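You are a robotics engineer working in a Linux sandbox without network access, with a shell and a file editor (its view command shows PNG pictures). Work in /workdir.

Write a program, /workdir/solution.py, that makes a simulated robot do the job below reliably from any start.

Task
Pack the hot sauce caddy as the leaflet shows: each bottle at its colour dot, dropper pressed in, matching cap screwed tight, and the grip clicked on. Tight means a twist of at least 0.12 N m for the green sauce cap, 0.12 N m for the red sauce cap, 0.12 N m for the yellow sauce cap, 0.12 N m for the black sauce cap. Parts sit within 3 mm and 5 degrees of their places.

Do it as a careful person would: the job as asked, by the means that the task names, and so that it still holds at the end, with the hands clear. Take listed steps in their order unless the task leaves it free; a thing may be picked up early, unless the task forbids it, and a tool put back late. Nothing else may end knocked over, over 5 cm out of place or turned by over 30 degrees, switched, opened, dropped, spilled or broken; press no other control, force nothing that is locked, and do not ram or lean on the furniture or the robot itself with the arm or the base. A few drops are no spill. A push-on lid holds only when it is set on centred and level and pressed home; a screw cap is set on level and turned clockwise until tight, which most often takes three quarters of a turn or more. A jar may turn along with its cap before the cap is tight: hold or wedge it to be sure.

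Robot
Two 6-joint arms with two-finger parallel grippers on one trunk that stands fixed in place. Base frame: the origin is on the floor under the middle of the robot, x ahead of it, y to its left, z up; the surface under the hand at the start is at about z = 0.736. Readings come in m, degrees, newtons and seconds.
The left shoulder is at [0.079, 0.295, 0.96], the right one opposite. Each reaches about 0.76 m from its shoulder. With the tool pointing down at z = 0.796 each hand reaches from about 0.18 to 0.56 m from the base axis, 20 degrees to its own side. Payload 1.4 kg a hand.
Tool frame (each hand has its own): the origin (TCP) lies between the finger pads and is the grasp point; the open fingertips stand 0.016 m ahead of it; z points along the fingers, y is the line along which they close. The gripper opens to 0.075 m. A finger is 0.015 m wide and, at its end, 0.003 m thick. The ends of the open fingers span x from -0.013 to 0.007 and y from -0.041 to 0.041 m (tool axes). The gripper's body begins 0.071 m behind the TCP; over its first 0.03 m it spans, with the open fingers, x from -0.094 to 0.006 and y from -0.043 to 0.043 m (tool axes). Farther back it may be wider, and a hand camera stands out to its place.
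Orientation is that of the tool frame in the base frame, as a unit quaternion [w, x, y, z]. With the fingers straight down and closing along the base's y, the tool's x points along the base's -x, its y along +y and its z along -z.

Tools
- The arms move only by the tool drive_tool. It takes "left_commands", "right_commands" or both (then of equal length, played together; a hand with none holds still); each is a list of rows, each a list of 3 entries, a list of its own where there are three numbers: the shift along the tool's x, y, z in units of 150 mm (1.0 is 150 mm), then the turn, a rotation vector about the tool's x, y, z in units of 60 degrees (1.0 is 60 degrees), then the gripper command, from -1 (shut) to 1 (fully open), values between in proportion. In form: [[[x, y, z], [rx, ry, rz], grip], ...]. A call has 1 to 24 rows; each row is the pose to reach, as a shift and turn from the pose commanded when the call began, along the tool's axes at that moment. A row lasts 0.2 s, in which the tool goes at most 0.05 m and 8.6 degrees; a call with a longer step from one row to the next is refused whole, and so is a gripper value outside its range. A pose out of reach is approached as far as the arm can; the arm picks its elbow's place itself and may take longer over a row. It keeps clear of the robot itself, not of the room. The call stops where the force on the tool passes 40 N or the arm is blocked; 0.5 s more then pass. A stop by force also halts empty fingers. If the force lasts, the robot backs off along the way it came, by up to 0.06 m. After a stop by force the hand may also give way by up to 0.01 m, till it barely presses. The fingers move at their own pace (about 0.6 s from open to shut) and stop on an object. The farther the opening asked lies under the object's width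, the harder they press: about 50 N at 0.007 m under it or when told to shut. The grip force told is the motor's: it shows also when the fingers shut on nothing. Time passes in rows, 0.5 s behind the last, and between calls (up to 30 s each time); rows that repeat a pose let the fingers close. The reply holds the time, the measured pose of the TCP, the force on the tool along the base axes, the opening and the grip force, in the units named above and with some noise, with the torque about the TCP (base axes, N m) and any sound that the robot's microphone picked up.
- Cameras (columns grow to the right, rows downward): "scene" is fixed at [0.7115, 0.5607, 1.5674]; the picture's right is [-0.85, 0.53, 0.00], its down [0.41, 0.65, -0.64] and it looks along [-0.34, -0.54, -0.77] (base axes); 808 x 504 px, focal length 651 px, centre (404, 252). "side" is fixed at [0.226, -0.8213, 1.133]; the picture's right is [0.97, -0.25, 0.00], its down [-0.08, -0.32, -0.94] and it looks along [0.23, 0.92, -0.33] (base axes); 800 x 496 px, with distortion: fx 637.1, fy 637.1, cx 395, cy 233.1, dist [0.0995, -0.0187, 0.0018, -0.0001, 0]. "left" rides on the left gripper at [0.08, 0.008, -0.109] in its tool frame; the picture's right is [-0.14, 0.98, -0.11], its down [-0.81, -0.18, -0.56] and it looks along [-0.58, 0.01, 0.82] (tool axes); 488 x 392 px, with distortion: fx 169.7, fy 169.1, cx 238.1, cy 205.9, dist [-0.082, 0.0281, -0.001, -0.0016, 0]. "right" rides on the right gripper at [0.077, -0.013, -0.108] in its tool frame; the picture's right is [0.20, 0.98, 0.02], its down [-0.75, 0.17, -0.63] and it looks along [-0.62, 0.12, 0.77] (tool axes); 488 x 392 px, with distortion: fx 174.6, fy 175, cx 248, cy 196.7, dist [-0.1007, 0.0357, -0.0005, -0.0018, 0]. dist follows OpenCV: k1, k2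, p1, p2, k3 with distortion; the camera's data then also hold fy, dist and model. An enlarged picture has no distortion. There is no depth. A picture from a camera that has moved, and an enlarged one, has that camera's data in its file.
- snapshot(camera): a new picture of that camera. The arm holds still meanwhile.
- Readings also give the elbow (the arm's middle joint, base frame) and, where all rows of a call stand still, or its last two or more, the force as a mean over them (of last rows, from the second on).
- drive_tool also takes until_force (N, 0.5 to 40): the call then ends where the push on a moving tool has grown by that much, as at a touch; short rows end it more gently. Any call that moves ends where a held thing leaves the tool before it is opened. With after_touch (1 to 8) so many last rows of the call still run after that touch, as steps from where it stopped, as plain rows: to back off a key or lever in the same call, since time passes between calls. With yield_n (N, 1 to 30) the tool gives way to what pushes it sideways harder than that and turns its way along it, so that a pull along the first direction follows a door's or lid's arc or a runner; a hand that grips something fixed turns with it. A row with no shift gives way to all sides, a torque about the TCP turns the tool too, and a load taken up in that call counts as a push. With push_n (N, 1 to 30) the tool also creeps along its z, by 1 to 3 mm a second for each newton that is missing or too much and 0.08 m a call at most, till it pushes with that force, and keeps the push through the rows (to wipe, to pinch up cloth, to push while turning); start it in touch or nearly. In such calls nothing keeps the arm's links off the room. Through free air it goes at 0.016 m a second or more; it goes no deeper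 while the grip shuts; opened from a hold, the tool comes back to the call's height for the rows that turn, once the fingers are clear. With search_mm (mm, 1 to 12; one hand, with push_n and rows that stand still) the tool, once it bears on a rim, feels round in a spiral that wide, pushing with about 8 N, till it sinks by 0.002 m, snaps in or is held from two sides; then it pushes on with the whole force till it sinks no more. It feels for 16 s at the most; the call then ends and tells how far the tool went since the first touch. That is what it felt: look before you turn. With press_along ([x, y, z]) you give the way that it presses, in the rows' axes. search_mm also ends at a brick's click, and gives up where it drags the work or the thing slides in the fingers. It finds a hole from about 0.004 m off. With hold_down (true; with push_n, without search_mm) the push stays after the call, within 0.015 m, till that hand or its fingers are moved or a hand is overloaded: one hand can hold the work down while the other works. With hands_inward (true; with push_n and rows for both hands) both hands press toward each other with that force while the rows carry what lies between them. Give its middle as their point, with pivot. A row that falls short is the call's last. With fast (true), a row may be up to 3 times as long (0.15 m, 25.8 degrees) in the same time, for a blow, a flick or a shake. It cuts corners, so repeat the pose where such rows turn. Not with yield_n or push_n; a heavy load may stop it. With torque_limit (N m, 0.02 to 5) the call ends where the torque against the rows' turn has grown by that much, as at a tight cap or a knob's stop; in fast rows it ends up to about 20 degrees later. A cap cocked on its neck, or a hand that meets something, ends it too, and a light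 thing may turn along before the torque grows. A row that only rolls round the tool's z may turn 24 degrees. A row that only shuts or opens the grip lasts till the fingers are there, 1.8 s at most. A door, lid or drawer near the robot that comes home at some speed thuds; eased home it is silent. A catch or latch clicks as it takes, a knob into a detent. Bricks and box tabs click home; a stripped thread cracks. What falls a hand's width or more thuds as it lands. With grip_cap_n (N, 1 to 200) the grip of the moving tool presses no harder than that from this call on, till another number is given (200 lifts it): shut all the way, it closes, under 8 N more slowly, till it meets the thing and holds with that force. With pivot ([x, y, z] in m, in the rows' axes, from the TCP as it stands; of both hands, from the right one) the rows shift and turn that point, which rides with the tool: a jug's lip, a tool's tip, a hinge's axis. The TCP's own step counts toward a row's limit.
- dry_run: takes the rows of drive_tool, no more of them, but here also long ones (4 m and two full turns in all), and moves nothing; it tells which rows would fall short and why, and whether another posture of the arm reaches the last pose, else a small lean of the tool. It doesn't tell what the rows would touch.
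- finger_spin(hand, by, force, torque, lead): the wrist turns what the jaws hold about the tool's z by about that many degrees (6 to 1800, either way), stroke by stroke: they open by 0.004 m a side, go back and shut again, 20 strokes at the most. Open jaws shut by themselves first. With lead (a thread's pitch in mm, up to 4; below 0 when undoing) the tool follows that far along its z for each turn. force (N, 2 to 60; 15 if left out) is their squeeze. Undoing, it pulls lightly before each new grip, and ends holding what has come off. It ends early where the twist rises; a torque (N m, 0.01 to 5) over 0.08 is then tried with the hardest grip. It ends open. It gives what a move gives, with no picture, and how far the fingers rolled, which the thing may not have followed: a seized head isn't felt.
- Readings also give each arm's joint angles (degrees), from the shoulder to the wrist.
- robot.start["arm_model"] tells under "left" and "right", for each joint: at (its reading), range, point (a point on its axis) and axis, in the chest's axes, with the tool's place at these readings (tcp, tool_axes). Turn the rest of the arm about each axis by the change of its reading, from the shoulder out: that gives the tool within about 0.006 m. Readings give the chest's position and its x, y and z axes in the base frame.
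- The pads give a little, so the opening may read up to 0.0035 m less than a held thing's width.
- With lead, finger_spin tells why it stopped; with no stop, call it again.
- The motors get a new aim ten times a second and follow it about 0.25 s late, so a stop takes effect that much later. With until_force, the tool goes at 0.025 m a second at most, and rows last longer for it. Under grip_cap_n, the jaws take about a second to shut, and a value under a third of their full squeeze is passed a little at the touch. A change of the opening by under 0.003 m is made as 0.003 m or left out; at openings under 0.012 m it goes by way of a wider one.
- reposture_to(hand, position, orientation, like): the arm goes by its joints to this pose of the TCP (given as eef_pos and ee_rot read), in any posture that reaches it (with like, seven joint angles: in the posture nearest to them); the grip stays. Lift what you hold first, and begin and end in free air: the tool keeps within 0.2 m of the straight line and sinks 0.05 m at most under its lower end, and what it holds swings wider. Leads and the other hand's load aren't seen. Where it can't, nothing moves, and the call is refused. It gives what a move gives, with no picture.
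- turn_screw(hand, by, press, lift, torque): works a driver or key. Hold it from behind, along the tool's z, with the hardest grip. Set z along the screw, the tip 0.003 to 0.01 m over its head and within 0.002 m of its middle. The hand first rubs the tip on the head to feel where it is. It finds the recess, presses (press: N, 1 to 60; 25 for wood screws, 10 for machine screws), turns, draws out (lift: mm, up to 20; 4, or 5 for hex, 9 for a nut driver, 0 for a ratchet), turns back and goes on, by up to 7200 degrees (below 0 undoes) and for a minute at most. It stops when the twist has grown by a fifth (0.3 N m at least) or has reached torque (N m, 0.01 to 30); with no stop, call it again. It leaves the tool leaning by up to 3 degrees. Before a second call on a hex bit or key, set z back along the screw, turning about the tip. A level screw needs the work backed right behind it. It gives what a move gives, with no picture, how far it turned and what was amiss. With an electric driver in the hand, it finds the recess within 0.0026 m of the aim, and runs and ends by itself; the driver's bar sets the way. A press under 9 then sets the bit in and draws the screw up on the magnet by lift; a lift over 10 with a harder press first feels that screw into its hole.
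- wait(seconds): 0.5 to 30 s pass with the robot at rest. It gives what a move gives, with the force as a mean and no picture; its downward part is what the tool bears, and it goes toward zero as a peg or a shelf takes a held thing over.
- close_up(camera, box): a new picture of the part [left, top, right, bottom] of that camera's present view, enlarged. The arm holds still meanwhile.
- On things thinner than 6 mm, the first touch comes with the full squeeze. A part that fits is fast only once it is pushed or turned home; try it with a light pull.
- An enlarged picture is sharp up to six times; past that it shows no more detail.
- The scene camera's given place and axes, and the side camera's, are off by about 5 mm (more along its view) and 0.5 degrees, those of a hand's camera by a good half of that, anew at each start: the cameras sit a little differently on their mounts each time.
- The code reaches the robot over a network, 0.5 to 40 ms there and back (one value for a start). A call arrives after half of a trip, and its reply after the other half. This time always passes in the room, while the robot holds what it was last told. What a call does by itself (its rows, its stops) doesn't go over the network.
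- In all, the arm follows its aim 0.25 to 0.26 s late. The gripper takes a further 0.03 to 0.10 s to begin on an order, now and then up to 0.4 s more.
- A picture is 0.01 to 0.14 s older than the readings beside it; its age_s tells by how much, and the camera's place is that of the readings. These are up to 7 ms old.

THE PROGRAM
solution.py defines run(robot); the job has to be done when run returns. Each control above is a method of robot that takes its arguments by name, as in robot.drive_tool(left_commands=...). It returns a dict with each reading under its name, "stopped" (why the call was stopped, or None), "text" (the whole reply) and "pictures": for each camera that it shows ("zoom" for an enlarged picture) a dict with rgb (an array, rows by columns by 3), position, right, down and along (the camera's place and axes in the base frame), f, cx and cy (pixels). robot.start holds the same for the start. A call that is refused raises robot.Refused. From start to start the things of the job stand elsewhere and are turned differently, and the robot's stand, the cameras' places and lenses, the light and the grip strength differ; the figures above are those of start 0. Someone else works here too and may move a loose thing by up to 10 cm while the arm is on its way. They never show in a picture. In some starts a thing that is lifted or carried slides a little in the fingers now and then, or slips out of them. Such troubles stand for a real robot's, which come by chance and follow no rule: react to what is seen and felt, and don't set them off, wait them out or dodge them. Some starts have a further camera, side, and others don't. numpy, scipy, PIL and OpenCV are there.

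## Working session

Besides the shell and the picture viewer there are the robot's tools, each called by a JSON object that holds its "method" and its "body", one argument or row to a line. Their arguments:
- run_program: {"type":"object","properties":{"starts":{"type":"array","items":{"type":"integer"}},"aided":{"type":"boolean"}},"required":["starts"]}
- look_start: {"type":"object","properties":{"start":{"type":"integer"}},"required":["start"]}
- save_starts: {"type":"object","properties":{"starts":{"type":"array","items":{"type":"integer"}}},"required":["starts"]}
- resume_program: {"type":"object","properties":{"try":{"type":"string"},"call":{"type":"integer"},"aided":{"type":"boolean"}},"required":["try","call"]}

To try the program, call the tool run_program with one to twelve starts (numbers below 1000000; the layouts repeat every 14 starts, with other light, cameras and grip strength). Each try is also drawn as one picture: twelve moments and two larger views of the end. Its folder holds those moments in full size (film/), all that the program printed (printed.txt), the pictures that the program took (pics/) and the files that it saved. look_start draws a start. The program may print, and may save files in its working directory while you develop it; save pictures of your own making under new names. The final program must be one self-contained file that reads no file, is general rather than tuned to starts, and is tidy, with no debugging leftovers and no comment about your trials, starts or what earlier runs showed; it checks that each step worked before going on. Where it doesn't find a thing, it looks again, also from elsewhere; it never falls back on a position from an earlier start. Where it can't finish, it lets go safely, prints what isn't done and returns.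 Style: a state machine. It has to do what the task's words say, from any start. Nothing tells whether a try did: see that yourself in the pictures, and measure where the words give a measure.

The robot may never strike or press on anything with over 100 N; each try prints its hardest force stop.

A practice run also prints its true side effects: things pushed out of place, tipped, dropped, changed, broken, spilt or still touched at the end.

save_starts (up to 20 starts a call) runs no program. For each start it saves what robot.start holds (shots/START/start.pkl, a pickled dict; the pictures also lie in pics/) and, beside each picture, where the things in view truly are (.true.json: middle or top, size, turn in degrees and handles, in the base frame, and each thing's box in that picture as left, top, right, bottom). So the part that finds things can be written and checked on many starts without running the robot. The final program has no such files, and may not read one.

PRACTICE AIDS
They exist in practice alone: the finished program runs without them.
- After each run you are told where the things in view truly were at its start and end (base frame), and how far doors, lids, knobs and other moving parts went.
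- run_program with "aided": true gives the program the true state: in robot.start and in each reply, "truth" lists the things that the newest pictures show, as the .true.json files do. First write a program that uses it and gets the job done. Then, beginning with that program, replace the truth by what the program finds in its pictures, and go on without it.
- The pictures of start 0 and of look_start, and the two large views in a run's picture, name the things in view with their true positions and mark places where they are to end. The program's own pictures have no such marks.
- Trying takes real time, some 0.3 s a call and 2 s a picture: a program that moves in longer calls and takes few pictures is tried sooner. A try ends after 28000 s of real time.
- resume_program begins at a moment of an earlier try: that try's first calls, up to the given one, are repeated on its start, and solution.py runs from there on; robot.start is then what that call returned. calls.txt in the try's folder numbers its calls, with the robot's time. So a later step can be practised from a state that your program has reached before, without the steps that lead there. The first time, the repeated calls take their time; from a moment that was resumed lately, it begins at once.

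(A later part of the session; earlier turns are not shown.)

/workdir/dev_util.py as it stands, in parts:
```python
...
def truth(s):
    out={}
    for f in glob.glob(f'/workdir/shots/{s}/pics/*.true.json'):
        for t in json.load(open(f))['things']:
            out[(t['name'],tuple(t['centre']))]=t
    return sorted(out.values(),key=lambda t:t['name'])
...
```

```bash
cd /workdir && cat src/20_vision.py && cat kin.py
```

```text
# ---------------------------------------------------------------- estimation

class Frame:
    """An uncertain pose in a parent frame; the estimator holds six errors for it."""

    def __init__(self, estimator, parent=None, T=np.eye(4), sigma=np.zeros(6)):
        self.estimator, self.slots = estimator, estimator.add(self, 6)
        self.place(parent, T, sigma)

    def place(self, parent, T, sigma):
        self.parent, self.T = parent, np.array(T)
        self.estimator.reset(self.slots, sigma)

    def loosen(self, sigma):
        self.estimator.P[self.slots, self.slots] += np.diag(np.square(sigma))

    def local(self):
        x = self.estimator.x[self.slots]
        return pose(to_matrix(x[3:]) @ self.T[:3, :3], self.T[:3, 3] + x[:3]) if x.any() else self.T

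    def world(self):
        return self.parent.world() @ self.local() if self.parent else self.local()

    def absorb(self):
        self.T = self.local()

    def twist(self):
        """How the frame moves in the world (about the world's origin) with each error."""
        M = self.parent.twist() if self.parent else np.zeros((6, len(self.estimator.x)))
        R = self.parent.world()[:3, :3] if self.parent else np.eye(3)
        own = np.kron(np.eye(2), R)
        own[:3, 3:] = cross_matrix(self.world()[:3, 3]) @ R
        M[:, self.slots] += own
        return M


def spread(xy, z, tilt, yaw):
    """A frame's six standard deviations, from mm and degrees."""
    return np.array([xy * MM, xy * MM, z * MM, tilt * DEG, tilt * DEG, yaw * DEG])


class Estimator:
    """A Kalman filter over the errors of all frames and the kit's size."""

    def __init__(self):
        self.x, self.P, self.members = np.zeros(1), np.array([[0.06 ** 2]]), []
        self.size = 1.0

    @property
    def scale(self):
        return self.size * np.exp(self.x[0])

    def add(self, member, count):
        self.members.append(member)
        self.x, self.P = np.pad(self.x, (0, count)), np.pad(self.P, (0, count))
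        return slice(len(self.x) - count, len(self.x))

    def reset(self, slots, sigma):
        self.P[slots, :] = self.P[:, slots] = self.x[slots] = 0
        self.P[slots, slots] = np.diag(np.square(sigma))

    def solve(self, H, g):
        """One Gauss-Newton step on measurements with information H and pull g."""
        used = np.flatnonzero(np.diag(H) > 1e-6)
        Hu = H[np.ix_(used, used)]
        gain = self.P[:, used] @ inv(np.eye(len(used)) + Hu @ self.P[np.ix_(used, used)])
        self.x = gain @ (g[used] + Hu @ self.x[used])
        self.shrink = gain @ Hu, used

    def commit(self):
        gain, used = self.shrink
        P = self.P - gain @ self.P[used]
        self.P = (P + P.T) / 2
        for member in self.members:
            member.absorb()
        self.size = self.scale
        self.discard()

    def discard(self):
        self.x = np.zeros(len(self.x))


class Body:
    """A shape in a frame."""

    def __init__(self, shape, frame, offset=np.eye(4)):
        self.shape, self.frame, self.offset = shape, frame, offset

    @property
    def scale(self):
        return self.frame.estimator.scale if self.shape.scaled else 1.0

    @property
    def pose(self):
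        return self.frame.world() @ self.offset

    @property
    def sized(self):
        return self.pose * [self.scale, self.scale, self.scale, 1]

    @property
    def centre(self):
        return apply(self.sized, [self.shape.centre])[0]

    @property
    def radius(self):
        return self.shape.radius * self.scale

    def hides(self, points, eye, grow):
        hidden = np.zeros(len(points), bool)
        sized = self.sized
        centre = apply(sized, [self.shape.centre])[0]
        near = norm(np.cross(unit(points - eye), centre - eye)) < self.radius + 2 * abs(grow)
        if near.any():
            local = apply(inv(sized), np.vstack([points[near], eye]))
            hidden[near] = self.shape.hides(local[:-1], local[-1], grow)
        return hidden


# ---------------------------------------------------------------- pictures

def camera_pose(picture):
    u, _, vt = np.linalg.svd(np.column_stack([picture["right"], picture["down"], picture["along"]]))
    return pose(u @ vt, picture["position"])


class View:
    """A picture without distortion, and the frame of the camera that took it."""

    BINS = 12

    def __init__(self, picture, frame):
        self.frame, self.rgb, self.f = frame, np.ascontiguousarray(picture["rgb"]), picture["f"]
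        self.centre = np.array([picture["cx"], picture["cy"]]) - 0.5
        if picture.get("dist") is not None:
            K = np.array([[self.f, 0, self.centre[0]], [0, self.f, self.centre[1]], [0, 0, 1]])
            lens = K.copy()
            lens[1, 1] = picture["fy"]
            self.rgb = cv2.undistort(self.rgb, lens, np.array(picture["dist"], float), None, K)
        self.size = np.array(self.rgb.shape[1::-1])
        self.tone = cv2.GaussianBlur(22 * np.sqrt(self.rgb.astype(np.float32) + 12), (0, 0), 0.8)
        self._ridges = {}

    def project(self, points, T=None):
        """Pixels and depths of world points."""
        local = apply(inv(self.frame.world() if T is None else T), points)
        depth = np.maximum(local[..., 2], 1e-3)
        return self.f * local[..., :2] / depth[..., None] + self.centre, depth

    def inside(self, pixels, margin=3):
        return ((pixels >= margin) & (pixels < self.size - 1 - margin)).all(-1)

    def on_level(self, pixels, height):
        """Where the rays through pixels reach a height."""
        T = self.frame.world()
        rays = np.insert((np.asarray(pixels, float) - self.centre) / self.f, 2, 1, axis=-1) @ T[:3, :3].T
        return T[:3, 3] + rays * ((height - T[2, 3]) / np.minimum(rays[..., 2], -1e-3))[..., None]

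    def steps(self, pixels, normals, reach):
        """Offsets and strengths of the sharp changes of colour along each normal."""
        k = np.arange(-reach - 4, reach + 5)
        across = np.array([-2.0, 0, 2.0])[:, None, None, None] * (normals[:, ::-1] * [1, -1])[:, None]
        grid = (pixels[:, None] + k[:, None] * normals[:, None] + across).astype(np.float32)
        colours = cv2.remap(self.tone, grid.reshape(-1, len(k), 2), None, cv2.INTER_LINEAR,
                            borderMode=cv2.BORDER_REPLICATE).reshape(3, -1, len(k), 3).mean(0)
        slope = norm(colours[:, 2:] - colours[:, :-2]) / 2
        before, here, after = slope[:, 2:-4], slope[:, 3:-3], slope[:, 4:-2]
        strength = here - np.minimum(slope[:, :-6], slope[:, 6:])
        strength[(here < before) | (here <= after)] = 0
        fraction = (after - before) / np.maximum(2 * (2 * here - before - after), 1e-6)
        return k[4:-4] + np.clip(fraction, -0.5, 0.5), strength

    def ridges(self, shrink):
        """For each direction, how much every pixel of a shrunken picture is an edge across it."""
        if shrink not in self._ridges:
            small = cv2.resize(self.tone, None, fx=1 / shrink, fy=1 / shrink, interpolation=cv2.INTER_AREA)
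            gx, gy = (cv2.Scharr(small, cv2.CV_32F, *d) / 32 for d in ((1, 0), (0, 1)))
            xx, yy, xy = (np.einsum("ijk,ijk->ij", a, b) for a, b in ((gx, gx), (gy, gy), (gx, gy)))
            power = np.hypot(xx - yy, 2 * xy) + 1e-6
            maps = []
            for a in np.arange(self.BINS) * 2 * np.pi / self.BINS:
                agreement = ((xx - yy) * np.float32(np.cos(a)) + 2 * xy * np.float32(np.sin(a))) / power
                response = np.clip(3 * agreement - 1.8, 0, 1) * power / (power + 40)
                maps.append(cv2.GaussianBlur(response, (0, 0), 0.7) - cv2.blur(response, (13, 13)) * 0.7)
            self._ridges[shrink] = np.pad(maps, ((0, 0), (1, 1), (1, 1)))
        return self._ridges[shrink]

    def edge_score(self, pixels, normals, shifts, shrink):
        """The mean edge response of an outline under each shift, in shrunken pixels."""
        maps = self.ridges(shrink)
        bins = np.round(heading(normals) / np.pi * self.BINS).astype(int) % self.BINS
        cells = np.round((pixels + 0.5) / shrink + 0.5).astype(np.int32)
        x = np.clip(cells[:, 0] + shifts[:, :1], 0, maps.shape[2] - 1)
        y = np.clip(cells[:, 1] + shifts[:, 1:], 0, maps.shape[1] - 1)
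        return maps[bins, y, x].mean(1)


class Trace:
    """The edges of one body that one view should show, and the changes of colour near them."""

    def __init__(self, view, body, blockers=(), margin=3):
        self.view, self.body = view, body
        eye, sized = view.frame.world()[:3, 3], body.sized
        local_eye = apply(inv(sized), [eye])[0]
        points, tangents = body.shape.edges(local_eye)
        ids = np.flatnonzero(~body.shape.hides(points, local_eye, -0.12 * MM))
        whole = max(len(ids), 1)
        world = apply(sized, points)
        pixels, depth = view.project(world)
        run = view.project(world + 1e-4 * tangents @ sized[:3, :3].T)[0] - pixels
        self.length = norm(run) * depth / (1e-4 * view.f)
        ids = ids[view.inside(pixels[ids], margin) & (depth[ids] > 0.02) & (self.length[ids] > 0.15)]
        for other in blockers:
            if other is not body and len(ids):
                ids = ids[~other.hides(world[ids] + 3 * MM * unit(eye - world[ids]), eye, 0.7 * MM)]
        self.ids, self.share = ids, len(ids) / whole
        self.points, self.pixels, self.depth = points[ids], pixels[ids], depth[ids]
        self.normals = unit(run[ids, ::-1] * [1, -1])

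    def search(self, reach):
        self.offsets, strength = self.view.steps(self.pixels, self.normals, reach)
        self.quality = np.where(strength > 1.2, strength / (np.abs(strength) + 7), 0)

    def assume(self, shift):
        self.offsets = (self.normals @ shift)[:, None]
        self.quality = np.full(self.offsets.shape, 0.1)

    def match(self, width):
        """Residuals and weights of the likeliest edges, and how the points move the residuals."""
        T = self.view.frame.world()
        world = apply(self.body.sized, self.points)
        pixels, depth = self.view.project(world, T)
        gaps = self.offsets - ((pixels - self.pixels) * self.normals).sum(1)[:, None]
        likelihood = self.quality * np.exp(-0.5 * (gaps / width) ** 2)
        best = np.arange(len(gaps)), likelihood.argmax(1)
        slant = ((pixels - self.view.centre) * self.normals).sum(1)
        pull = np.column_stack([self.view.f * self.normals, -slant]) / depth[:, None] @ T[:3, :3].T
        noise = 0.5 ** 2 + (0.35 * MM * self.view.f / depth) ** 2
        self.support = float(np.mean(np.minimum(likelihood[best] / 0.35, 1)))
        return gaps[best], likelihood[best] / noise, pull, world

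    def equations(self, width):
        residual, weight, pull, world = self.match(width)
        growth = (pull * (world - self.body.pose[:3, 3])).sum(1) * self.body.shape.scaled
        J = np.column_stack([pull, np.cross(world, pull), growth])
        M = np.pad(self.body.frame.twist() - self.view.frame.twist(), ((0, 1), (0, 0)))
        M[6, 0] = 1
        return M.T @ (J.T * weight @ J) @ M, M.T @ (J.T @ (weight * residual))
import numpy as np
from scipy.spatial.transform import Rotation
D=np.pi/180
def rot(axis,a):
    a=np.asarray(a,float); c,s=np.cos(a),np.sin(a)
    R=np.zeros(a.shape+(3,3)); i,j=(axis+1)%3,(axis+2)%3
    R[...,axis,axis]=1; R[...,i,i]=c; R[...,j,j]=c; R[...,i,j]=-s; R[...,j,i]=s
    return R
def pose(R=np.eye(3),p=(0,0,0)):
    R=np.asarray(R,float);p=np.asarray(p,float)
    T=np.zeros(np.broadcast_shapes(R.shape[:-2],p.shape[:-1])+(4,4)); T[...,:3,:3]=R; T[...,:3,3]=p; T[...,3,3]=1
    return T
inv=np.linalg.inv
def rv(R): return Rotation.from_matrix(R).as_rotvec()
def ex(v): return Rotation.from_rotvec(v).as_matrix()
class Kin:
    def __init__(s,side):
        s.sg=-1 if side=='left' else 1; s.base=np.array([.06,-.3*s.sg,.96])
    def fk(s,q):
        q=np.asarray(q,float); sg=s.sg
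        R1=rot(2,sg*q[...,0]); p=s.base+R1@[.02,0,0]
        R=R1@rot(1,q[...,1]); p=p+R@[0,0,.264]
        R=R@rot(1,q[...,2]); p=p+R@[-.06,0,.245]
        R=R@rot(1,q[...,3]); p=p+R@[0,0,.074]
        R=R@rot(0,sg*(q[...,4]-np.pi/2))@rot(2,sg*q[...,5])
        return pose(R,p+R@[.044,0,.1662])
    def ik(s,T):
        sg=s.sg; R=T[...,:3,:3]; w=T[...,:3,3]-R@[.044,0,.1662]-s.base
        az=np.arctan2(w[...,1],w[...,0]); M=rot(2,-az)@R
        pitch=np.arctan2(M[...,0,2],M[...,2,2])%(2*np.pi); b=-np.arcsin(np.clip(M[...,1,2],-1,1)); c=np.arctan2(M[...,1,0],M[...,1,1])
        r=np.hypot(w[...,0],w[...,1])-.02-.074*np.sin(pitch); h=w[...,2]-.074*np.cos(pitch)
        l1,l2=.264,np.hypot(.06,.245)
        e=np.arccos(np.clip((r*r+h*h-l1*l1-l2*l2)/(2*l1*l2),-1,1))
        q2=np.arctan2(r,h)-np.arctan2(l2*np.sin(e),l1+l2*np.cos(e)); q3=e+np.arctan2(.06,.245)
        return np.stack([sg*az,q2,q3,pitch-q2-q3,sg*b+np.pi/2,sg*c],-1)
    def jac(s,q):
        T=s.fk(q); Ts=s.fk(q+1e-6*np.eye(6))
        return np.concatenate([Ts[:,:3,3]-T[:3,3],rv(Ts[:,:3,:3]@T[:3,:3].T)],1).T/1e-6
def read_pose(r,side): return pose(Rotation.from_quat(r[side+'_ee_rot'],scalar_first=True).as_matrix(),r[side+'_eef_pos'])
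def read_q(r,side):
    k=Kin(side); q=np.delete(r[side+'_joint angles'],2)*D; T=read_pose(r,side); F=k.fk(q)
    e=np.r_[T[:3,3]-F[:3,3]-(np.array(r['chest position'])-[0,0,.96]),rv(T[:3,:3]@F[:3,:3].T)]; w=np.r_[[1/1.4e-4]*3,[1/.002]*3]
    return q+np.linalg.lstsq(np.r_[k.jac(q)*w[:,None],np.eye(6)/(.1*D)],np.r_[e*w,np.zeros(6)],rcond=None)[0]
DOWN=np.diag([-1.,1,-1])
class DevArm(Kin):
    def __init__(s,robot,side):
        Kin.__init__(s,side); s.robot=robot; s.side=side; s.r=robot.start; s.grip=1
        s.cmd=read_pose(s.r,side)
    def sync(s,T):
        s.r=s.robot.reposture_to(hand=s.side,position=T[:3,3].tolist(),orientation=Rotation.from_matrix(T[:3,:3]).as_quat(scalar_first=True).tolist()); s.cmd=T.copy(); return s.r
    def rows(s,Ts,**k):
        for i in range(0,len(Ts),24):
            rel=inv(s.cmd)@np.array(Ts[i:i+24])
            s.r=s.robot.drive_tool(**{s.side+'_commands':[[(T[:3,3]/.15).tolist(),(rv(T[:3,:3])/D/60).tolist(),s.grip] for T in rel]},**k)
            s.cmd=Ts[i:i+24][-1]
            if s.r['stopped']: print('stopped',s.r['stopped']); break
        return s.r
    def goq(s,q,hold=0,**k):
        q0=s.ik(s.cmd)
        for n in range(1,200):
            Ts=s.fk(q0+(q-q0)*np.linspace(0,1,n+1)[:,None]); rel=inv(Ts[:-1])@Ts[1:]
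            if np.linalg.norm(rel[:,:3,3],axis=1).max()<.045 and np.linalg.norm(rv(rel[:,:3,:3]),axis=1).max()<8*D: break
        return s.rows(list(Ts[1:])+[Ts[-1]]*hold,**k)
    def go(s,T,**k): return s.goq(s.ik(T),**k)
LO=np.array([-148,-88,20,-88,2,-118])*D; HI=np.array([173,118,175,88,178,118])*D
def zoom_at(robot,name,pic,c,rad):
    from dev_util import proj
    uv=proj(pic,np.array(c)+rad*np.array([pic['right'],pic['down'],-pic['right'],-pic['down']]))
    h,w=pic['rgb'].shape[:2]
    lo=np.clip(uv.min(0),0,[w-10,h-10]); hi=np.clip(uv.max(0),lo+10,[w,h])
    return robot.close_up(camera=name,box=[int(lo[0]),int(lo[1]),int(hi[0]),int(hi[1])])['pictures']['zoom']
def tool_R(az,tilt=0,roll=0,lean=0):
    return rot(2,az*D)@DOWN@rot(1,-tilt*D)@rot(0,lean*D)@rot(2,roll*D)
```

```bash
cd /workdir && cat fitshapes.py dims.json dev_util.py solution.py
```

```text
import sys,pickle,json,time
for f in('00_base','10_shape','20_vision'): exec(open(f'/workdir/src/{f}.py').read())
from dev_util import save,tile
import kin
def mirror(h): return h+[(-x,z) for x,z in h[::-1]]
def caddy(L,W,H,wall,gd,gw,fl,dx,dy,dr,sx,sz,sr,gw2):
    s=Shape(5); x,y=L/2,W/2; s.plate([(-x,0),(x,0),(x,H),(-x,H)],W); a,b=x-wall,y-wall
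    s.solid(corners((-x,x),(-y,y),(0,fl)))
    for u in(-1,1):
        s.solid(corners((u*x,u*(a+gd)),(-y,y),(0,H))).solid(corners((-x,x),(u*y,u*(b+gd)),(0,H)))
        for v in(-1,1):
            m=np.array([u,v,1])
            s.solid(corners((a,x),(gw/2,y),(0,H))*m).solid(corners((gw2/2,x),(b,y),(0,H))*m)
            for z in(H,fl): s.line(*(np.array([(a+gd,0,z),(a+gd,gw/2,z),(a,gw/2,z),(a,b,z),(gw2/2,b,z),(gw2/2,b+gd,z),(0,b+gd,z)])*m))
            for p in[(a,gw/2),(gw2/2,b)]: s.line(m*(*p,fl),m*(*p,H))
            s.step=2.5; s.ring(dr,m*(dx,dy,fl+.1)); s.ring(sr,m*(sx,y+.1,sz),rot(0,np.pi/2)); s.step=5
    return s
def low(L,T,H,sw,sz):
    s=Shape(3).plate(mirror([(L/2,0),(L/2,H),(sw/2,H),(sw/2,sz)]),T).solid(corners((-L/2,L/2),(-T/2,T/2),(0,sz)))
    for u in(-1,1): s.solid(corners((u*L/2,u*sw/2),(-T/2,T/2),(0,H)))
    return s
def tall(L,T,H,sw,sz,z1,z2,hw):
    s=Shape(4).plate(mirror([(sw/2,sz),(sw/2,0),(L/2,0),(L/2,z1),(hw/2,z2),(hw/2,H)]),T)
    s.solid([(x,y,z) for x,z in mirror([(L/2,sz),(L/2,z1),(hw/2,z2)]) for y in(-T/2,T/2)]).solid(corners((-hw/2,hw/2),(-T/2,T/2),(z1,H)))
    for u in(-1,1): s.solid(corners((u*L/2,u*sw/2),(-T/2,T/2),(0,z1)))
    return s
def grip(L,W,H): return Shape(3).block(L,W,H)
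def bottle(r0,z0,R,z1,r2,r3,r4,z4,Rl,a,b,c,d):
    return Shape(3).lathe([(r0,z0),(R,5),(R,a)]).lathe([(Rl,a),(Rl,d)]).lathe([(R,d),(R,z1),(r2,90),(r3,102),(r4,z4)]).rings((Rl,b),(Rl,c),(r4,z4),(r0,z0))
def cap(R,z1,r,H): return Shape(1.5).lathe([(R,0),(R,z1),(r,H)]).rings((R,0),(R,z1),(r,H))
def dropper(r0,r1,z1,R,f0,f1,rn,zn,rt,H,rh):
    return Shape(1.2).lathe([(r0,0),(r1,z1),(r1,f0)]).lathe([(R,f0),(R,f1)]).lathe([(rn,f1),(rn,zn),(rt,H)]).rings((r0,0),(R,f0),(R,f1),(rn,zn),(rt,H),(rh,H))
K={'caddy':(caddy,[132,120,55,7.5,3.5,7.4,5,30,27,11,30,36,8.5,7.4]),'low':(low,[111,6,46,7.4,22]),'tall':(tall,[123,6,176,7.4,24,50,150,50]),'grip':(grip,[84,22,24]),
 'bottle':(bottle,[19,1,21.3,75,19.3,15.3,10.2,115,22,18,24.5,52,58]),'cap':(cap,[14,28,12,30]),'dropper':(dropper,[5,6.5,3,10,7,10,6.4,16,4.8,17.5,1.3])}
if os.path.exists('dims.json'):
    for k,v in json.load(open('dims.json')).items(): K[k]=(K[k][0],v)
def kind(n): return {'sauce caddy':'caddy','low divider':'low','tall divider':'tall','caddy grip':'grip','dropper insert':'dropper'}.get(n,n.split()[-1])
def finger(u):
    s=Shape(3,False)
    s.solid(np.vstack([corners((7.5,-6),(-.3,3),(16.5,)),corners((8,-35),(-.3,8),(-12,))])*[1,u,1]).solid(np.vstack([corners((8,-35),(-.3,8),(-11,)),corners((8,-65),(0,26),(-40,))])*[1,u,1]).solid(corners((8,-93),(0,28*u),(-36,-68)))
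    return s
palm=Shape(3,False).solid(corners((8,-94),(-45,45),(-62,-85))).solid(corners((-10,-94),(-33,33),(-80,-260)))
def draw(v,trs):
    im=cv2.resize(v.rgb,None,fx=2,fy=2,interpolation=cv2.INTER_CUBIC)
    for t in trs:
        for p in t.pixels: cv2.circle(im,tuple(((p*2+.5)*16).astype(int)),16,(0,255,255),-1,cv2.LINE_AA,4)
    return im
class Run:
  def __init__(s,path,S):
    st,log=pickle.load(open(path+'/log.pkl','rb')); e=s.e=Estimator(); s.S=S
    tr=[t for t in st['truth'] if kind(t['name']) in K and t['tilt']==0]
    e.size=[t for t in tr if t['name']=='tall divider'][0]['size'][2]/.176; e.P[0,0]=.002**2
    s.B=[]
    for t in tr:
        b=Body(S[kind(t['name'])],Frame(e,None,pose(rot(2,t['yaw']*DEG),t['centre'][:2]+t['foot_top_z'][:1]),spread(.3,.3,.05,.3))); b.kind=kind(t['name']); s.B.append(b)
    fr={c:Frame(e,None,camera_pose(st['pictures'][c]),spread(6,6,.5,.5)) for c in('scene','side')}
    s.G={}
    for tag,p,side,r,cmd in log:
        if side is None: g=s.G.setdefault(tag,dict(f=fr[tag],v=[],bl=[],side=None))
        else:
            if tag=='wide':
                f=Frame(e,None,camera_pose(p),spread(12,12,4,4)); off=inv(camera_pose(st['pictures'][side]))@kin.read_pose(st,side); gap=r[side+'_finger_gap']
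                bl=[Body(palm,f,off)]+[Body(FG[u],f,off@pose(p=[0,u*gap/2+d,0])) for u in(-1,1) for d in(-.003,.003)]
                g=s.G[len(s.G)]=dict(f=f,v=[],bl=bl,side=side,r=r,cmd=cmd,read=camera_pose(p),off=off)
        g['v'].append(p)
    s.st=st
  def traces(s,g,vs,margin=3):
    out=[]
    for v in vs:
        for b in s.B:
            px,d=v.project([b.centre])
            if d[0]<.05 or not v.inside(px,-b.radius*v.f/d[0])[0] or b.radius*v.f/d[0]<6: continue
            t=Trace(v,b,s.B+g['bl'],margin)
            if len(t.ids)>15: out.append(t)
    return out
  def step(s,ts,w):
    E=[t.equations(w) for t in ts]; s.e.solve(sum(a for a,b in E),sum(b for a,b in E))
FG={u:finger(u) for u in(-1,1)}
def coarse(R,g):
    # camera alone, bodies fixed
    f=g['f']; vs=[View(p,f) for p in g['v']]; T0=f.T.copy(); best=(-1,)
    ts=R.traces(g,vs[:1])
    if not ts: g['q']=0; return
    px=np.vstack([t.pixels for t in ts]); nr=np.vstack([t.normals for t in ts]); k=np.random.default_rng(0).permutation(len(px))[:500]; px,nr=px[k],nr[k]; v=vs[0]
    rays=np.insert((px-v.centre)/v.f,2,1,axis=1); maps=v.ridges(1); bins=np.round(heading(nr)/np.pi*12).astype(int)%12
    a=np.arange(-8,8.1,.5)*DEG*(1 if g['side'] else .2)
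    for rz in a[::2]:
        W=corners(a,a,(rz,)); r=rays@to_matrix(W); c=np.round(r[...,:2]/r[...,2:]*v.f+v.centre+1).astype(int)
        sc=maps[bins,np.clip(c[...,1],0,maps.shape[1]-1),np.clip(c[...,0],0,maps.shape[2]-1)].mean(1)
        if sc.max()>best[0]: best=(sc.max(),W[sc.argmax()])
    f.T=T0@pose(to_matrix(best[1]))
    for use,reach,ws in[(vs[:1],6,(3,2,1.5)),(vs[:1],3,(1.5,1)),(vs,10,(5,3,2)),(vs,5,(2,1.5,1))]:
        ts=R.traces(g,use)
        for t in ts:t.search(reach)
        for w in ws:
            H=np.diag(1/spread(15,15,5,5)**2); d=np.r_[f.T[:3,3]-T0[:3,3],to_rotvec(f.T[:3,:3]@T0[:3,:3].T)]; b=-H@d
            for t in ts:
                r,wt,pull,X=t.match(w); J=-np.c_[pull,np.cross(X-f.T[:3,3],pull)]; H=H+J.T*wt@J; b=b+J.T@(wt*r)
            d=np.linalg.solve(H,b); f.T=pose(to_matrix(d[3:])@f.T[:3,:3],f.T[:3,3]+d[:3])
    g['q']=np.mean([t.support for t in ts]) if ts else 0; g['sd']=np.sqrt(np.diag(inv(H)))
if __name__=='__main__':
    np.set_printoptions(precision=2,suppress=True,linewidth=200)
    path=sys.argv[1]; S={k:f(*p) for k,(f,p) in K.items()}; R=Run(path,S); e=R.e
    if os.path.exists(path+'/fit.pkl'):
        old=pickle.load(open(path+'/fit.pkl','rb'))
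        for k,g in R.G.items(): g['f'].T=old['G'][k]['T']; g['q']=old['G'][k]['q']
    else:
        for g in R.G.values(): coarse(R,g)
    print(np.array([g['q'] for g in R.G.values()]))
    class Dim:
        def absorb(s): pass
    sl={k:e.add(Dim(),len(p)) for k,(f,p) in K.items()}
    for k in K: e.reset(sl[k],np.full(len(K[k][1]),1.))
    e.P[sl['tall'].start+2,sl['tall'].start+2]=.1**2; e.P[sl['caddy'].start,sl['caddy'].start]=.01**2
    SP={k:[f(*(np.array(p,float)+1e-4*np.eye(len(p))[i])) for i in range(len(p))] for k,(f,p) in K.items()}
    ts=[]
    for g in R.G.values():
        if g['q']<.45: continue
        for p in g['v']:
            v=View(p,g['f']); tt=[t for t in R.traces(g,[v]) if v.f/t.depth.mean()>500]
            for t in tt:
                t.search(6); eye=apply(inv(t.body.sized),[v.frame.world()[:3,3]])[0]
                n0=len(t.body.shape.edges(eye)[0]); dd=[s.edges(eye)[0] for s in SP[t.body.kind]]
                t.dP=np.array([(d[t.ids]-t.points)/1e-4 if len(d)==n0 else 0*t.points for d in dd]); t.dP[np.abs(t.dP)>.05]=0; t.p0=t.points.copy()
            v.tone=None; ts+=tt
    for w in(2,1.5,1,1,1):
        N=len(e.x); H=np.zeros((N,N)); gg=np.zeros(N)
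        for t in ts:
            k=t.body.kind; t.points=t.p0+np.einsum('k,kij->ij',e.x[sl[k]],t.dP)
            r,wt,pull,X=t.match(w); M=t.body.frame.twist()-t.view.frame.twist(); u=np.flatnonzero(M.any(0))
            J=np.c_[(pull*(X-t.body.pose[:3,3])).sum(1),np.c_[pull,np.cross(X,pull)]@M[:,u],np.einsum('kij,ij->ik',t.dP,pull@t.body.sized[:3,:3])]
            u=np.r_[0,u,np.arange(sl[k].start,sl[k].stop)]; H[np.ix_(u,u)]+=J.T*wt@J; gg[u]+=J.T@(wt*r)
        e.solve(H,gg)
    dims={k:np.array(K[k][1])+e.x[sl[k]] for k in K}; e.commit()
    print('scale',e.scale)
    for k in K: print(k,dims[k],'%.2f'%np.mean([t.support for t in ts if t.body.kind==k]))
    sd=np.sqrt(np.diag(e.P))
    pickle.dump(dict(dims=dims,scale=e.scale,B=[(b.kind,b.pose) for b in R.B],G={k:dict(T=g['f'].T,sd=sd[g['f'].slots],**{a:g.get(a) for a in('q','side','r','cmd','read','off')}) for k,g in R.G.items()}),open(path+'/fit.pkl','wb'))
{"caddy":[132,120,54.5,7.9,3.9,6.8,6.8,30.5,27.5,11.9,34,35,8.5,6.8],"low":[110.6,5.9,45.6,7.4,22],"tall":[122.6,5.9,176,7.2,23.8,49.7,150,49.6],"grip":[83.6,21.6,23.4],
"bottle":[21.3,2.5,21.4,76,18.4,13.8,10.6,115.7,22.15,17.7,25.4,53.3,60],"cap":[13.9,27.8,12.15,29.9],"dropper":[5.4,6.9,2.5,10.2,5.5,8.5,6.4,15.9,5.0,17.4,1.3]}
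import pickle, json, glob, numpy as np, cv2
def load(s): return pickle.load(open(f'/workdir/shots/{s}/start.pkl','rb'))
def truth(s):
    out={}
    for f in glob.glob(f'/workdir/shots/{s}/pics/*.true.json'):
        for t in json.load(open(f))['things']:
            out[(t['name'],tuple(t['centre']))]=t
    return sorted(out.values(),key=lambda t:t['name'])
def save(n,im): cv2.imwrite('/workdir/tmp/'+n,im[...,::-1] if im.ndim==3 else im)
def tile(ims,cols,size=None):
    if size: ims=[cv2.resize(i,size,interpolation=cv2.INTER_AREA) for i in ims]
    h=max(i.shape[0] for i in ims);w=max(i.shape[1] for i in ims)
    rows=(len(ims)+cols-1)//cols
    o=np.zeros((rows*h,cols*w,3),np.uint8)
    for k,i in enumerate(ims):
        if i.ndim==2: i=np.dstack([i]*3)
        o[k//cols*h:k//cols*h+i.shape[0],k%cols*w:k%cols*w+i.shape[1]]=i
    return o
def rd(f): return cv2.imread(f)[...,::-1].copy()
def proj(p,X):
    d=np.asarray(X,float)-np.array(p['position']); z=d@np.array(p['along'])
    x=d@np.array(p['right'])/z; y=d@np.array(p['down'])/z
    if 'dist' in p:
        k1,k2,p1,p2,k3=p['dist']; r=x*x+y*y; g=1+k1*r+k2*r*r+k3*r**3
        x,y=x*g+2*p1*x*y+p2*(r+2*x*x), y*g+p1*(r+2*y*y)+2*p2*x*y
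    return np.stack([p['f']*x+p['cx'],p.get('fy',p['f'])*y+p['cy']],-1)
def ortho(p,z,x=(0.15,0.85),y=(-0.6,0.65),res=0.002):
    X,Y=np.meshgrid(np.arange(x[1],x[0],-res),np.arange(y[1],y[0],-res),indexing='ij')
    uv=proj(p,np.stack([X,Y,0*X+z],-1)).astype(np.float32)-0.5
    return cv2.remap(p['rgb'],uv[...,0],uv[...,1],cv2.INTER_LINEAR)
def rect(p,o,ex_,ey_,ur,vr,ppm,sc=1,step=10):
    U,V=np.meshgrid(np.arange(ur[0],ur[1],1/ppm),np.arange(vr[1],vr[0],-1/ppm))
    X=np.array(o)+sc*1e-3*(U[...,None]*ex_+V[...,None]*np.array(ey_))
    uv=proj(p,X).astype(np.float32)-0.5
    im=cv2.remap(p['rgb'],uv[...,0],uv[...,1],cv2.INTER_CUBIC)
    im=(255*(im/255)**.7).astype(np.uint8); g=im.copy()
    for u in range(-300,300,step):
        x=int((u-ur[0])*ppm); cv2.line(g,(x,0),(x,2000),(0,255,255),1); y=int((vr[1]-u)*ppm); cv2.line(g,(0,y),(2000,y),(0,255,255),1)
    im=cv2.addWeighted(im,.75,g,.25,0)
    for u in range(-300,300,step):
        cv2.putText(im,str(u),(int((u-ur[0])*ppm)-6,10),0,.33,(0,0,255)); cv2.putText(im,str(u),(0,int((vr[1]-u)*ppm)+3),0,.33,(0,0,255))
    return im
import sys,pickle,time; sys.path.insert(0,'/workdir')
from kin import *
from dev_util import proj
def run(robot):
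    A={s:DevArm(robot,s) for s in('left','right')}; P=robot.start['pictures']; log=[]
    tr=robot.start['truth']; rng=np.random.default_rng(1)
    def rec(tag,p,a=None): log.append((tag,p,a.side if a else None,a.r if a else None,a.cmd if a else None))
    for s,a in A.items(): a.sync(pose(tool_R(-50*a.sg),[.25,-.55*a.sg,1.0]))
    for c in('side','scene'): rec(c,robot.snapshot(camera=c)['pictures'][c])
    for t in tr:
        for c in('side','scene'):
            try: rec(c,zoom_at(robot,c,P[c],t['centre'],np.linalg.norm(t['size'])/2))
            except robot.Refused as e: pass
    for s,a in A.items():
        n=0
        while n<36:
            az=rng.uniform(-10,40)*a.sg; r=rng.uniform(.3,.52)
            T=pose(tool_R(az,rng.uniform(-5,40),rng.uniform(-90,90),rng.uniform(-20,20)),a.base+[r*np.cos(az*D),r*np.sin(az*D),rng.uniform(.01,.06)])
            q=a.ik(T)
            if (q<LO+.1).any() or (q>HI-.1).any(): continue
            path=a.fk(np.linspace(a.ik(a.cmd),q,10))
            if min((path@[0,0,0,1])[:,2].min(),(path@[.09,0,-.1,1])[:,2].min(),(path@[-.09,0,-.04,1])[:,2].min())<.968: continue
            n+=1; a.grip=[1,-1,0][n%3]; a.goq(q,hold=4)
            p=robot.snapshot(camera=s)['pictures'][s]; rec('wide',p,a)
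            if n<10: rec('own',zoom_at(robot,s,p,a.r[s+'_eef_pos'],.045),a)
            for t in [tr[i] for i in rng.permutation(len(tr))[:7]]+[tr[0]]:
                u,v=proj(p,t['centre']); d=np.array(t['centre'])-p['position']
                if 30<u<458 and 20<v<230 and d@p['along']>.5*np.linalg.norm(d) and np.linalg.norm(d)<.5:
                    try: rec('zoom',zoom_at(robot,s,p,t['centre'],np.linalg.norm(t['size'])/2+.02),a)
                    except robot.Refused as e: pass
        a.go(pose(tool_R(-50*a.sg),[.25,-.55*a.sg,1.0]))
    pickle.dump((robot.start,log),open('log.pkl','wb'))
```

View /workdir/start0/pics/000_scene.png

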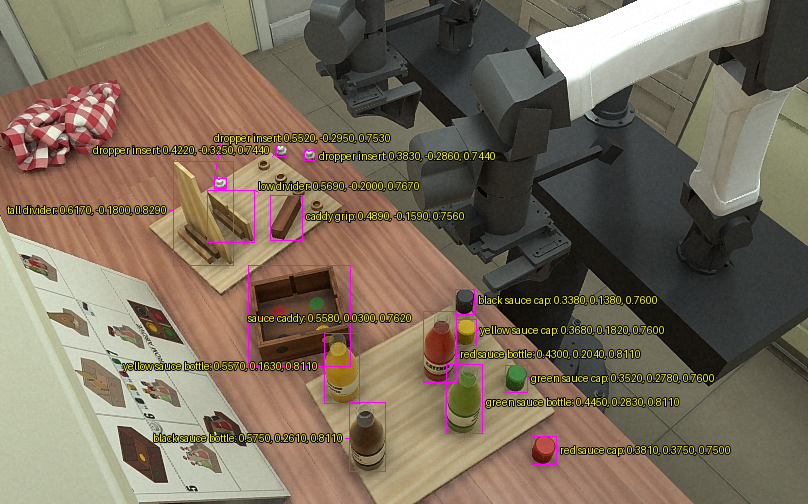

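View /workdir/start0/pics/000_side.png

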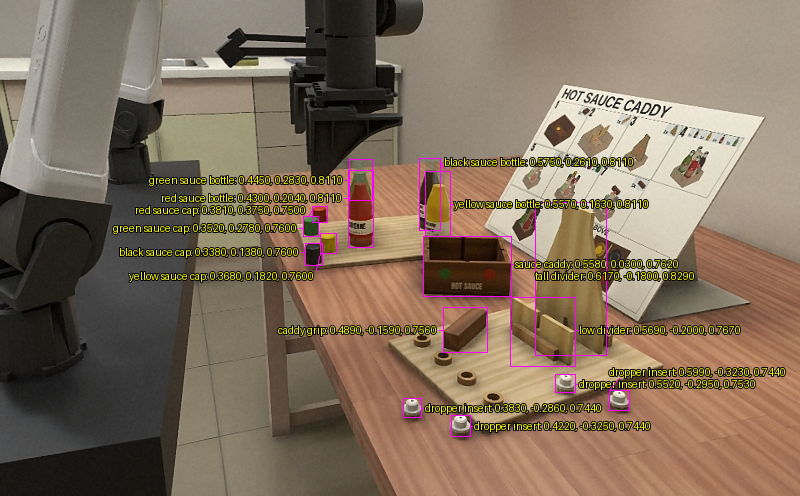

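```bash
cd /workdir && cat armerr2.py fitfinger.py finger.json; python3 -c "
from dev_util import *
for s in range(14):
    t=truth(s)
    print(s,' | '.join('%s %.2f,%.2f y%d%s'%(x['name'].replace('sauce ','').replace(' insert','').replace(' divider',''),x['centre'][0],x['centre'][1],x['yaw'],' T%d'%x['tilt'] if x['tilt'] else '') if any(k in x['name'] for k in('caddy','divider')) or x['tilt'] else '%s %.2f,%.2f'%(x['name'].split()[-1][:3],x['centre'][0],x['centre'][1]) for x in t))
"
```

```text
import pickle
from kin import *
from scipy.optimize import least_squares
np.set_printoptions(precision=2,suppress=True,linewidth=200,floatmode='fixed',sign=' ')
def lever(k,q):
    # gravity levers (m) of the hand about each joint
    z=lambda q:(k.fk(q)@[-.04,0,-.14,1])[...,2]
    return -(z(q+1e-6*np.eye(6))-z(q))/1e-6
for s in(3,11,12):
  F=pickle.load(open(f'runs/010_start{s}/fit.pkl','rb'))
  for side in('left','right'):
    G=[g for g in F['G'].values() if g['side']==side and g['q']>.6 and g['sd'][:3].max()<.0004]; k=Kin(side)
    Q=np.array([k.ik(g['read']@g['off']) for g in G]); E=np.array([k.ik(g['cmd']) for g in G])-Q; L=np.array([lever(k,q) for q in Q]); C=np.array([g['T'] for g in G]); off=inv(G[0]['off'])
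    sg=np.r_[[3]*3,[.3]*3,.5,.5,.5,3,3,3,10,10,10,[3]*5,[.2]*6,[.2]*2]
    def tool(x):
        q=Q+(x[6:12]+L*np.r_[0,x[15:20]]+np.tanh(E/D/.1)*x[20:26]+np.tanh(L/.003)*np.r_[0,0,0,x[26:28],0])*D
        return pose(p=x[12:15]*1e-3)@k.fk(q)
    def res(x):
        T=tool(x)@pose(p=x[:3]*1e-3)@off@pose(ex(x[3:6]*D))
        return np.c_[(C-T)[:,:3,3]*1e3,rv(C[:,:3,:3]@T[:,:3,:3].transpose(0,2,1))/D]
    x=least_squares(lambda x:np.r_[(res(x)/([.3]*3+[.06]*3)).ravel(),x/sg],np.zeros(28)).x
    print(s,side[0],len(G),'res',res(x).std(0),'mt',x[:3],'mr',x[3:6],'q',x[6:12],'wt',x[12:15],'\n    sag',x[15:20],'back',x[20:26],x[26:])
from fitshapes import *
np.set_printoptions(precision=2,suppress=True,linewidth=200)
MT={(3,'left'):[-1.2,3.49,4.17,-.02,-.03,-.12],(3,'right'):[-.58,2.43,.88,0,.12,.07],(11,'left'):[1.51,-.39,1.31,.09,-.03,0],(11,'right'):[.81,-.48,-1.07,0,.3,.27],(12,'left'):[-2.25,2.07,3.15,.07,-.06,-.1],(12,'right'):[1.64,-2.63,.68,.46,.05,.1]}
V=np.array([(6.5,0,15),(6.5,0,-12),(6.5,1.5,-45), (6.5,2.5,15),(6.5,7,-9),(6.5,22,-42), (-5,0,16),(-30,0,-10),(6.5,0,16)],float)
if os.path.exists('finger.json'): V=np.array(json.load(open('finger.json')))
def fing(V,u):
    s=Shape(2,False); W=V*[1,u,1]; s.line(*W[:3]).line(*W[3:6]).line(W[8],W[6],W[7])
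    s.solid(np.vstack([corners((6,-4),(.3,2),(15,)),corners((6,-29),(.3,6),(-10,))])*[1,u,1]).solid(np.vstack([corners((6,-29),(.3,6),(-10,)),corners((6,-60),(2,20),(-42,))])*[1,u,1])
    return s
e=Estimator(); items=[]; S={u:fing(V,u) for u in(-1,1)}; mounts={}
SP={u:[fing(V+1e-4*d.reshape(V.shape),u) for d in np.eye(V.size)] for u in(-1,1)}
for s in(3,11,12):
    st,log=pickle.load(open(f'runs/010_start{s}/log.pkl','rb'))
    for side in('left','right'):
        m=np.array(MT[s,side]); cam=mounts[s,side]=Frame(e,None,pose(p=m[:3]*MM)@inv(kin.read_pose(st,side))@camera_pose(st['pictures'][side])@pose(to_matrix(m[3:]*DEG)),spread(.6,.6,.15,.15))
        for tag,p,sd,r,cmd in log:
            if tag=='own' and sd==side: items.append((View(p,cam),r[side+'_finger_gap']))
tool=Frame(e)
class Dim:
    def absorb(s): pass
sl=e.add(Dim(),V.size); e.reset(sl,np.tile([.7,1,1.5],len(V)))
ts=[]
for v,gap in items:
    B=[Body(S[u],tool,pose(p=[0,u*gap/2,0])) for u in(-1,1)]
    for u,b in zip((-1,1),B):
        t=Trace(v,b,B if gap<.01 else ()); t.search(12); t.p0=t.points.copy(); t.dP=np.array([(s.points[t.ids]-t.p0)/1e-4 for s in SP[u]]); ts.append(t)
for w in(6,5,4,3,2,2,1.5,1.5,1):
    N=len(e.x); H=np.zeros((N,N)); gg=np.zeros(N)
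    for t in ts:
        t.points=t.p0+np.einsum('k,kij->ij',e.x[sl],t.dP); r,wt,pull,X=t.match(w)
        J=-np.c_[pull,np.cross(X,pull)]@t.view.frame.twist(); J[:,sl]=np.einsum('kij,ij->ik',t.dP,pull); H+=J.T*wt@J; gg+=J.T@(wt*r)
    e.solve(H,gg)
V=V+e.x[sl].reshape(V.shape); print(V.tolist().__len__(),V); json.dump(V.tolist(),open('finger.json','w'))
for k,m in mounts.items(): print(k,e.x[m.slots]/spread(1,1,1,1))
for t in ts: t.pixels=t.view.project(apply(t.body.sized,t.points))[0]
save('a.png',cv2.resize(tile([draw(items[i][0],ts[2*i:2*i+2]) for i in(1,11,18,29,37,47)],3),None,fx=.55,fy=.55,interpolation=cv2.INTER_AREA))
[[5.538908416994695, -0.41258642345243557, 16.471242249133216], [6.457630022970542, 0.13924343515738102, -8.963785893374684], [8.654530533443955, 1.2452247274046504, -44.899021247596416], [7.109081114800986, 1.98718100702214, 11.20888329990613], [7.639078722796616, 6.3513636072936634, -14.850830863336004], [9.493998855983621, 18.894145039848585, -47.67520300053561], [-6.051366772751958, -0.2154338281652412, 14.151626246147087], [-29.106443096535237, 0.4039056814667923, -12.336614738530404], [6.464850295695928, 0.29187597142928456, 15.950827464460207]]0 bot 0.57,0.26 | cap 0.34,0.14 | caddy grip 0.49,-0.16 y-138 | ins 0.42,-0.33 | ins 0.38,-0.29 | ins 0.55,-0.29 | ins 0.60,-0.32 | bot 0.45,0.28 | cap 0.35,0.28 | low 0.57,-0.20 y104 | bot 0.43,0.20 | cap 0.38,0.38 | caddy 0.56,0.03 y-17 | tall 0.62,-0.18 y103 | bot 0.56,0.16 | cap 0.37,0.18
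1 bot 0.57,0.28 | cap 0.43,0.20 | caddy grip 0.47,-0.19 y161 | ins 0.47,-0.31 | dropper 0.61,-0.38 y-142 T50 | ins 0.51,-0.40 | ins 0.38,-0.30 | bot 0.49,0.13 | cap 0.37,0.14 | low 0.54,-0.25 y77 | bot 0.62,0.19 | cap 0.37,0.29 | caddy 0.59,-0.05 y-94 | tall 0.58,-0.28 y76 | bot 0.47,0.24 | cap 0.41,0.10
2 bot 0.56,0.20 | cap 0.35,0.26 | caddy grip 0.40,-0.22 y-176 | ins 0.44,-0.40 | ins 0.37,-0.39 | ins 0.54,-0.27 | ins 0.33,-0.31 | bot 0.44,0.24 | cap 0.33,0.19 | low 0.45,-0.27 y75 | bot 0.42,0.13 | cap 0.37,0.31 | caddy 0.50,-0.07 y147 | tall 0.52,-0.28 y75 | bot 0.52,0.12 | cap 0.38,0.17
3 bot 0.49,0.20 | cap 0.41,0.27 | caddy grip 0.45,-0.08 y142 | ins 0.44,-0.25 | ins 0.36,-0.09 | ins 0.54,-0.29 | ins 0.63,-0.23 | bot 0.51,0.29 | cap 0.40,0.31 | low 0.52,-0.17 y81 | bot 0.62,0.28 | cap 0.48,0.47 | caddy 0.52,0.03 y-26 | tall 0.57,-0.16 y83 | bot 0.58,0.23 | cap 0.42,0.23
4 bot 0.41,0.23 | cap 0.34,0.18 | caddy grip 0.42,-0.26 y114 | ins 0.52,-0.28 | ins 0.32,-0.27 | ins 0.38,-0.34 | ins 0.43,-0.16 | bot 0.46,0.16 | cap 0.35,0.10 | low 0.48,-0.27 y89 | bot 0.53,0.24 | cap 0.30,0.33 | caddy 0.51,-0.04 y-178 | tall 0.56,-0.27 y89 | bot 0.55,0.17 | cap 0.29,0.09
5 bot 0.53,0.27 | cap 0.40,0.28 | caddy grip 0.45,-0.22 y-115 | ins 0.56,-0.10 | ins 0.49,-0.34 | ins 0.49,-0.28 | ins 0.36,-0.26 | bot 0.66,0.29 | green cap 0.36,0.24 y-93 T90 | low 0.52,-0.20 y98 | bot 0.58,0.17 | cap 0.44,0.43 | caddy 0.53,0.04 y-79 | tall 0.57,-0.19 y105 | bot 0.67,0.17 | cap 0.46,0.22
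6 bot 0.54,0.33 | cap 0.36,0.21 | caddy grip 0.47,-0.15 y97 | ins 0.56,-0.28 | ins 0.51,-0.30 | ins 0.41,-0.17 | ins 0.48,-0.24 | bot 0.58,0.27 | cap 0.35,0.24 | low 0.54,-0.19 y82 | bot 0.43,0.30 | cap 0.35,0.41 | caddy 0.58,0.09 y101 | tall 0.63,-0.20 y80 | bot 0.54,0.21 | cap 0.37,0.15
7 bot 0.59,0.20 | cap 0.33,0.23 | caddy grip 0.43,-0.18 y42 | ins 0.37,-0.16 | ins 0.45,-0.33 | ins 0.54,-0.33 | ins 0.36,-0.24 | bot 0.45,0.29 | cap 0.38,0.13 | low 0.50,-0.23 y94 | bot 0.47,0.15 | cap 0.40,0.41 | caddy 0.49,-0.01 y140 | tall 0.57,-0.22 y94 | yellow bottle 0.68,0.36 y-83 T92 | cap 0.35,0.20
8 bot 0.59,0.14 | cap 0.34,0.17 | caddy grip 0.42,-0.36 y-78 | ins 0.35,-0.45 | ins 0.30,-0.27 | ins 0.29,-0.33 | ins 0.38,-0.27 | bot 0.46,0.16 | cap 0.37,0.09 | low 0.48,-0.33 y84 | bot 0.60,0.08 | cap 0.38,0.26 | caddy 0.52,-0.10 y137 | tall 0.55,-0.33 y84 | bot 0.47,0.08 | cap 0.39,0.14
9 bot 0.58,0.29 | cap 0.39,0.31 | caddy grip 0.41,-0.19 y47 | ins 0.40,-0.13 | ins 0.62,-0.20 | ins 0.45,-0.29 | ins 0.36,-0.26 | bot 0.51,0.20 | cap 0.41,0.24 | low 0.50,-0.21 y73 | bot 0.58,0.17 | cap 0.40,0.41 | caddy 0.54,0.01 y-17 | tall 0.57,-0.23 y73 | bot 0.48,0.30 | cap 0.37,0.19
10 bot 0.47,0.32 | cap 0.39,0.41 | boa 0.47,0.40 | caddy grip 0.48,-0.11 y-57 | dropper 0.43,-0.06 y-170 T50 | ins 0.53,-0.08 | ins 0.39,-0.02 | bot 0.57,0.34 | cap 0.34,0.33 | low 0.56,-0.07 y110 | bot 0.57,0.42 | cap 0.36,0.55 | caddy 0.51,0.14 y168 | tall 0.63,-0.04 y110 | bot 0.46,0.44 | cap 0.36,0.30
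11 bot 0.43,0.29 | cap 0.31,0.20 | caddy grip 0.41,-0.13 y-19 | ins 0.45,-0.25 | ins 0.60,-0.19 | dropper 0.32,-0.21 y-29 T18 | ins 0.51,-0.31 | bot 0.50,0.26 | cap 0.39,0.24 | low 0.49,-0.16 y101 | bot 0.44,0.23 | cap 0.39,0.40 | caddy 0.45,0.04 y-5 | tall 0.53,-0.16 y109 | bot 0.51,0.34 | cap 0.31,0.30
12 bot 0.51,0.20 | cap 0.35,0.15 | caddy grip 0.40,-0.29 y89 | ins 0.37,-0.36 | ins 0.49,-0.41 | ins 0.54,-0.25 | ins 0.33,-0.41 | green bottle 0.66,0.14 y88 T92 | cap 0.35,0.20 | low 0.46,-0.32 y73 | bot 0.44,0.14 | cap 0.44,0.32 | caddy 0.42,-0.06 y-91 | tall 0.54,-0.34 y75 | bot 0.44,0.21 | cap 0.32,0.07
13 bot 0.54,0.19 | black cap 0.33,0.26 y-76 T90 | caddy grip 0.43,-0.19 y54 | ins 0.42,-0.29 | ins 0.31,-0.32 | ins 0.35,-0.16 | ins 0.57,-0.30 | bot 0.59,0.33 | cap 0.43,0.26 | low 0.49,-0.23 y70 | bot 0.61,0.26 | cap 0.42,0.45 | caddy 0.54,0.03 y113 | tall 0.56,-0.25 y70 | bot 0.48,0.29 | cap 0.34,0.17
```

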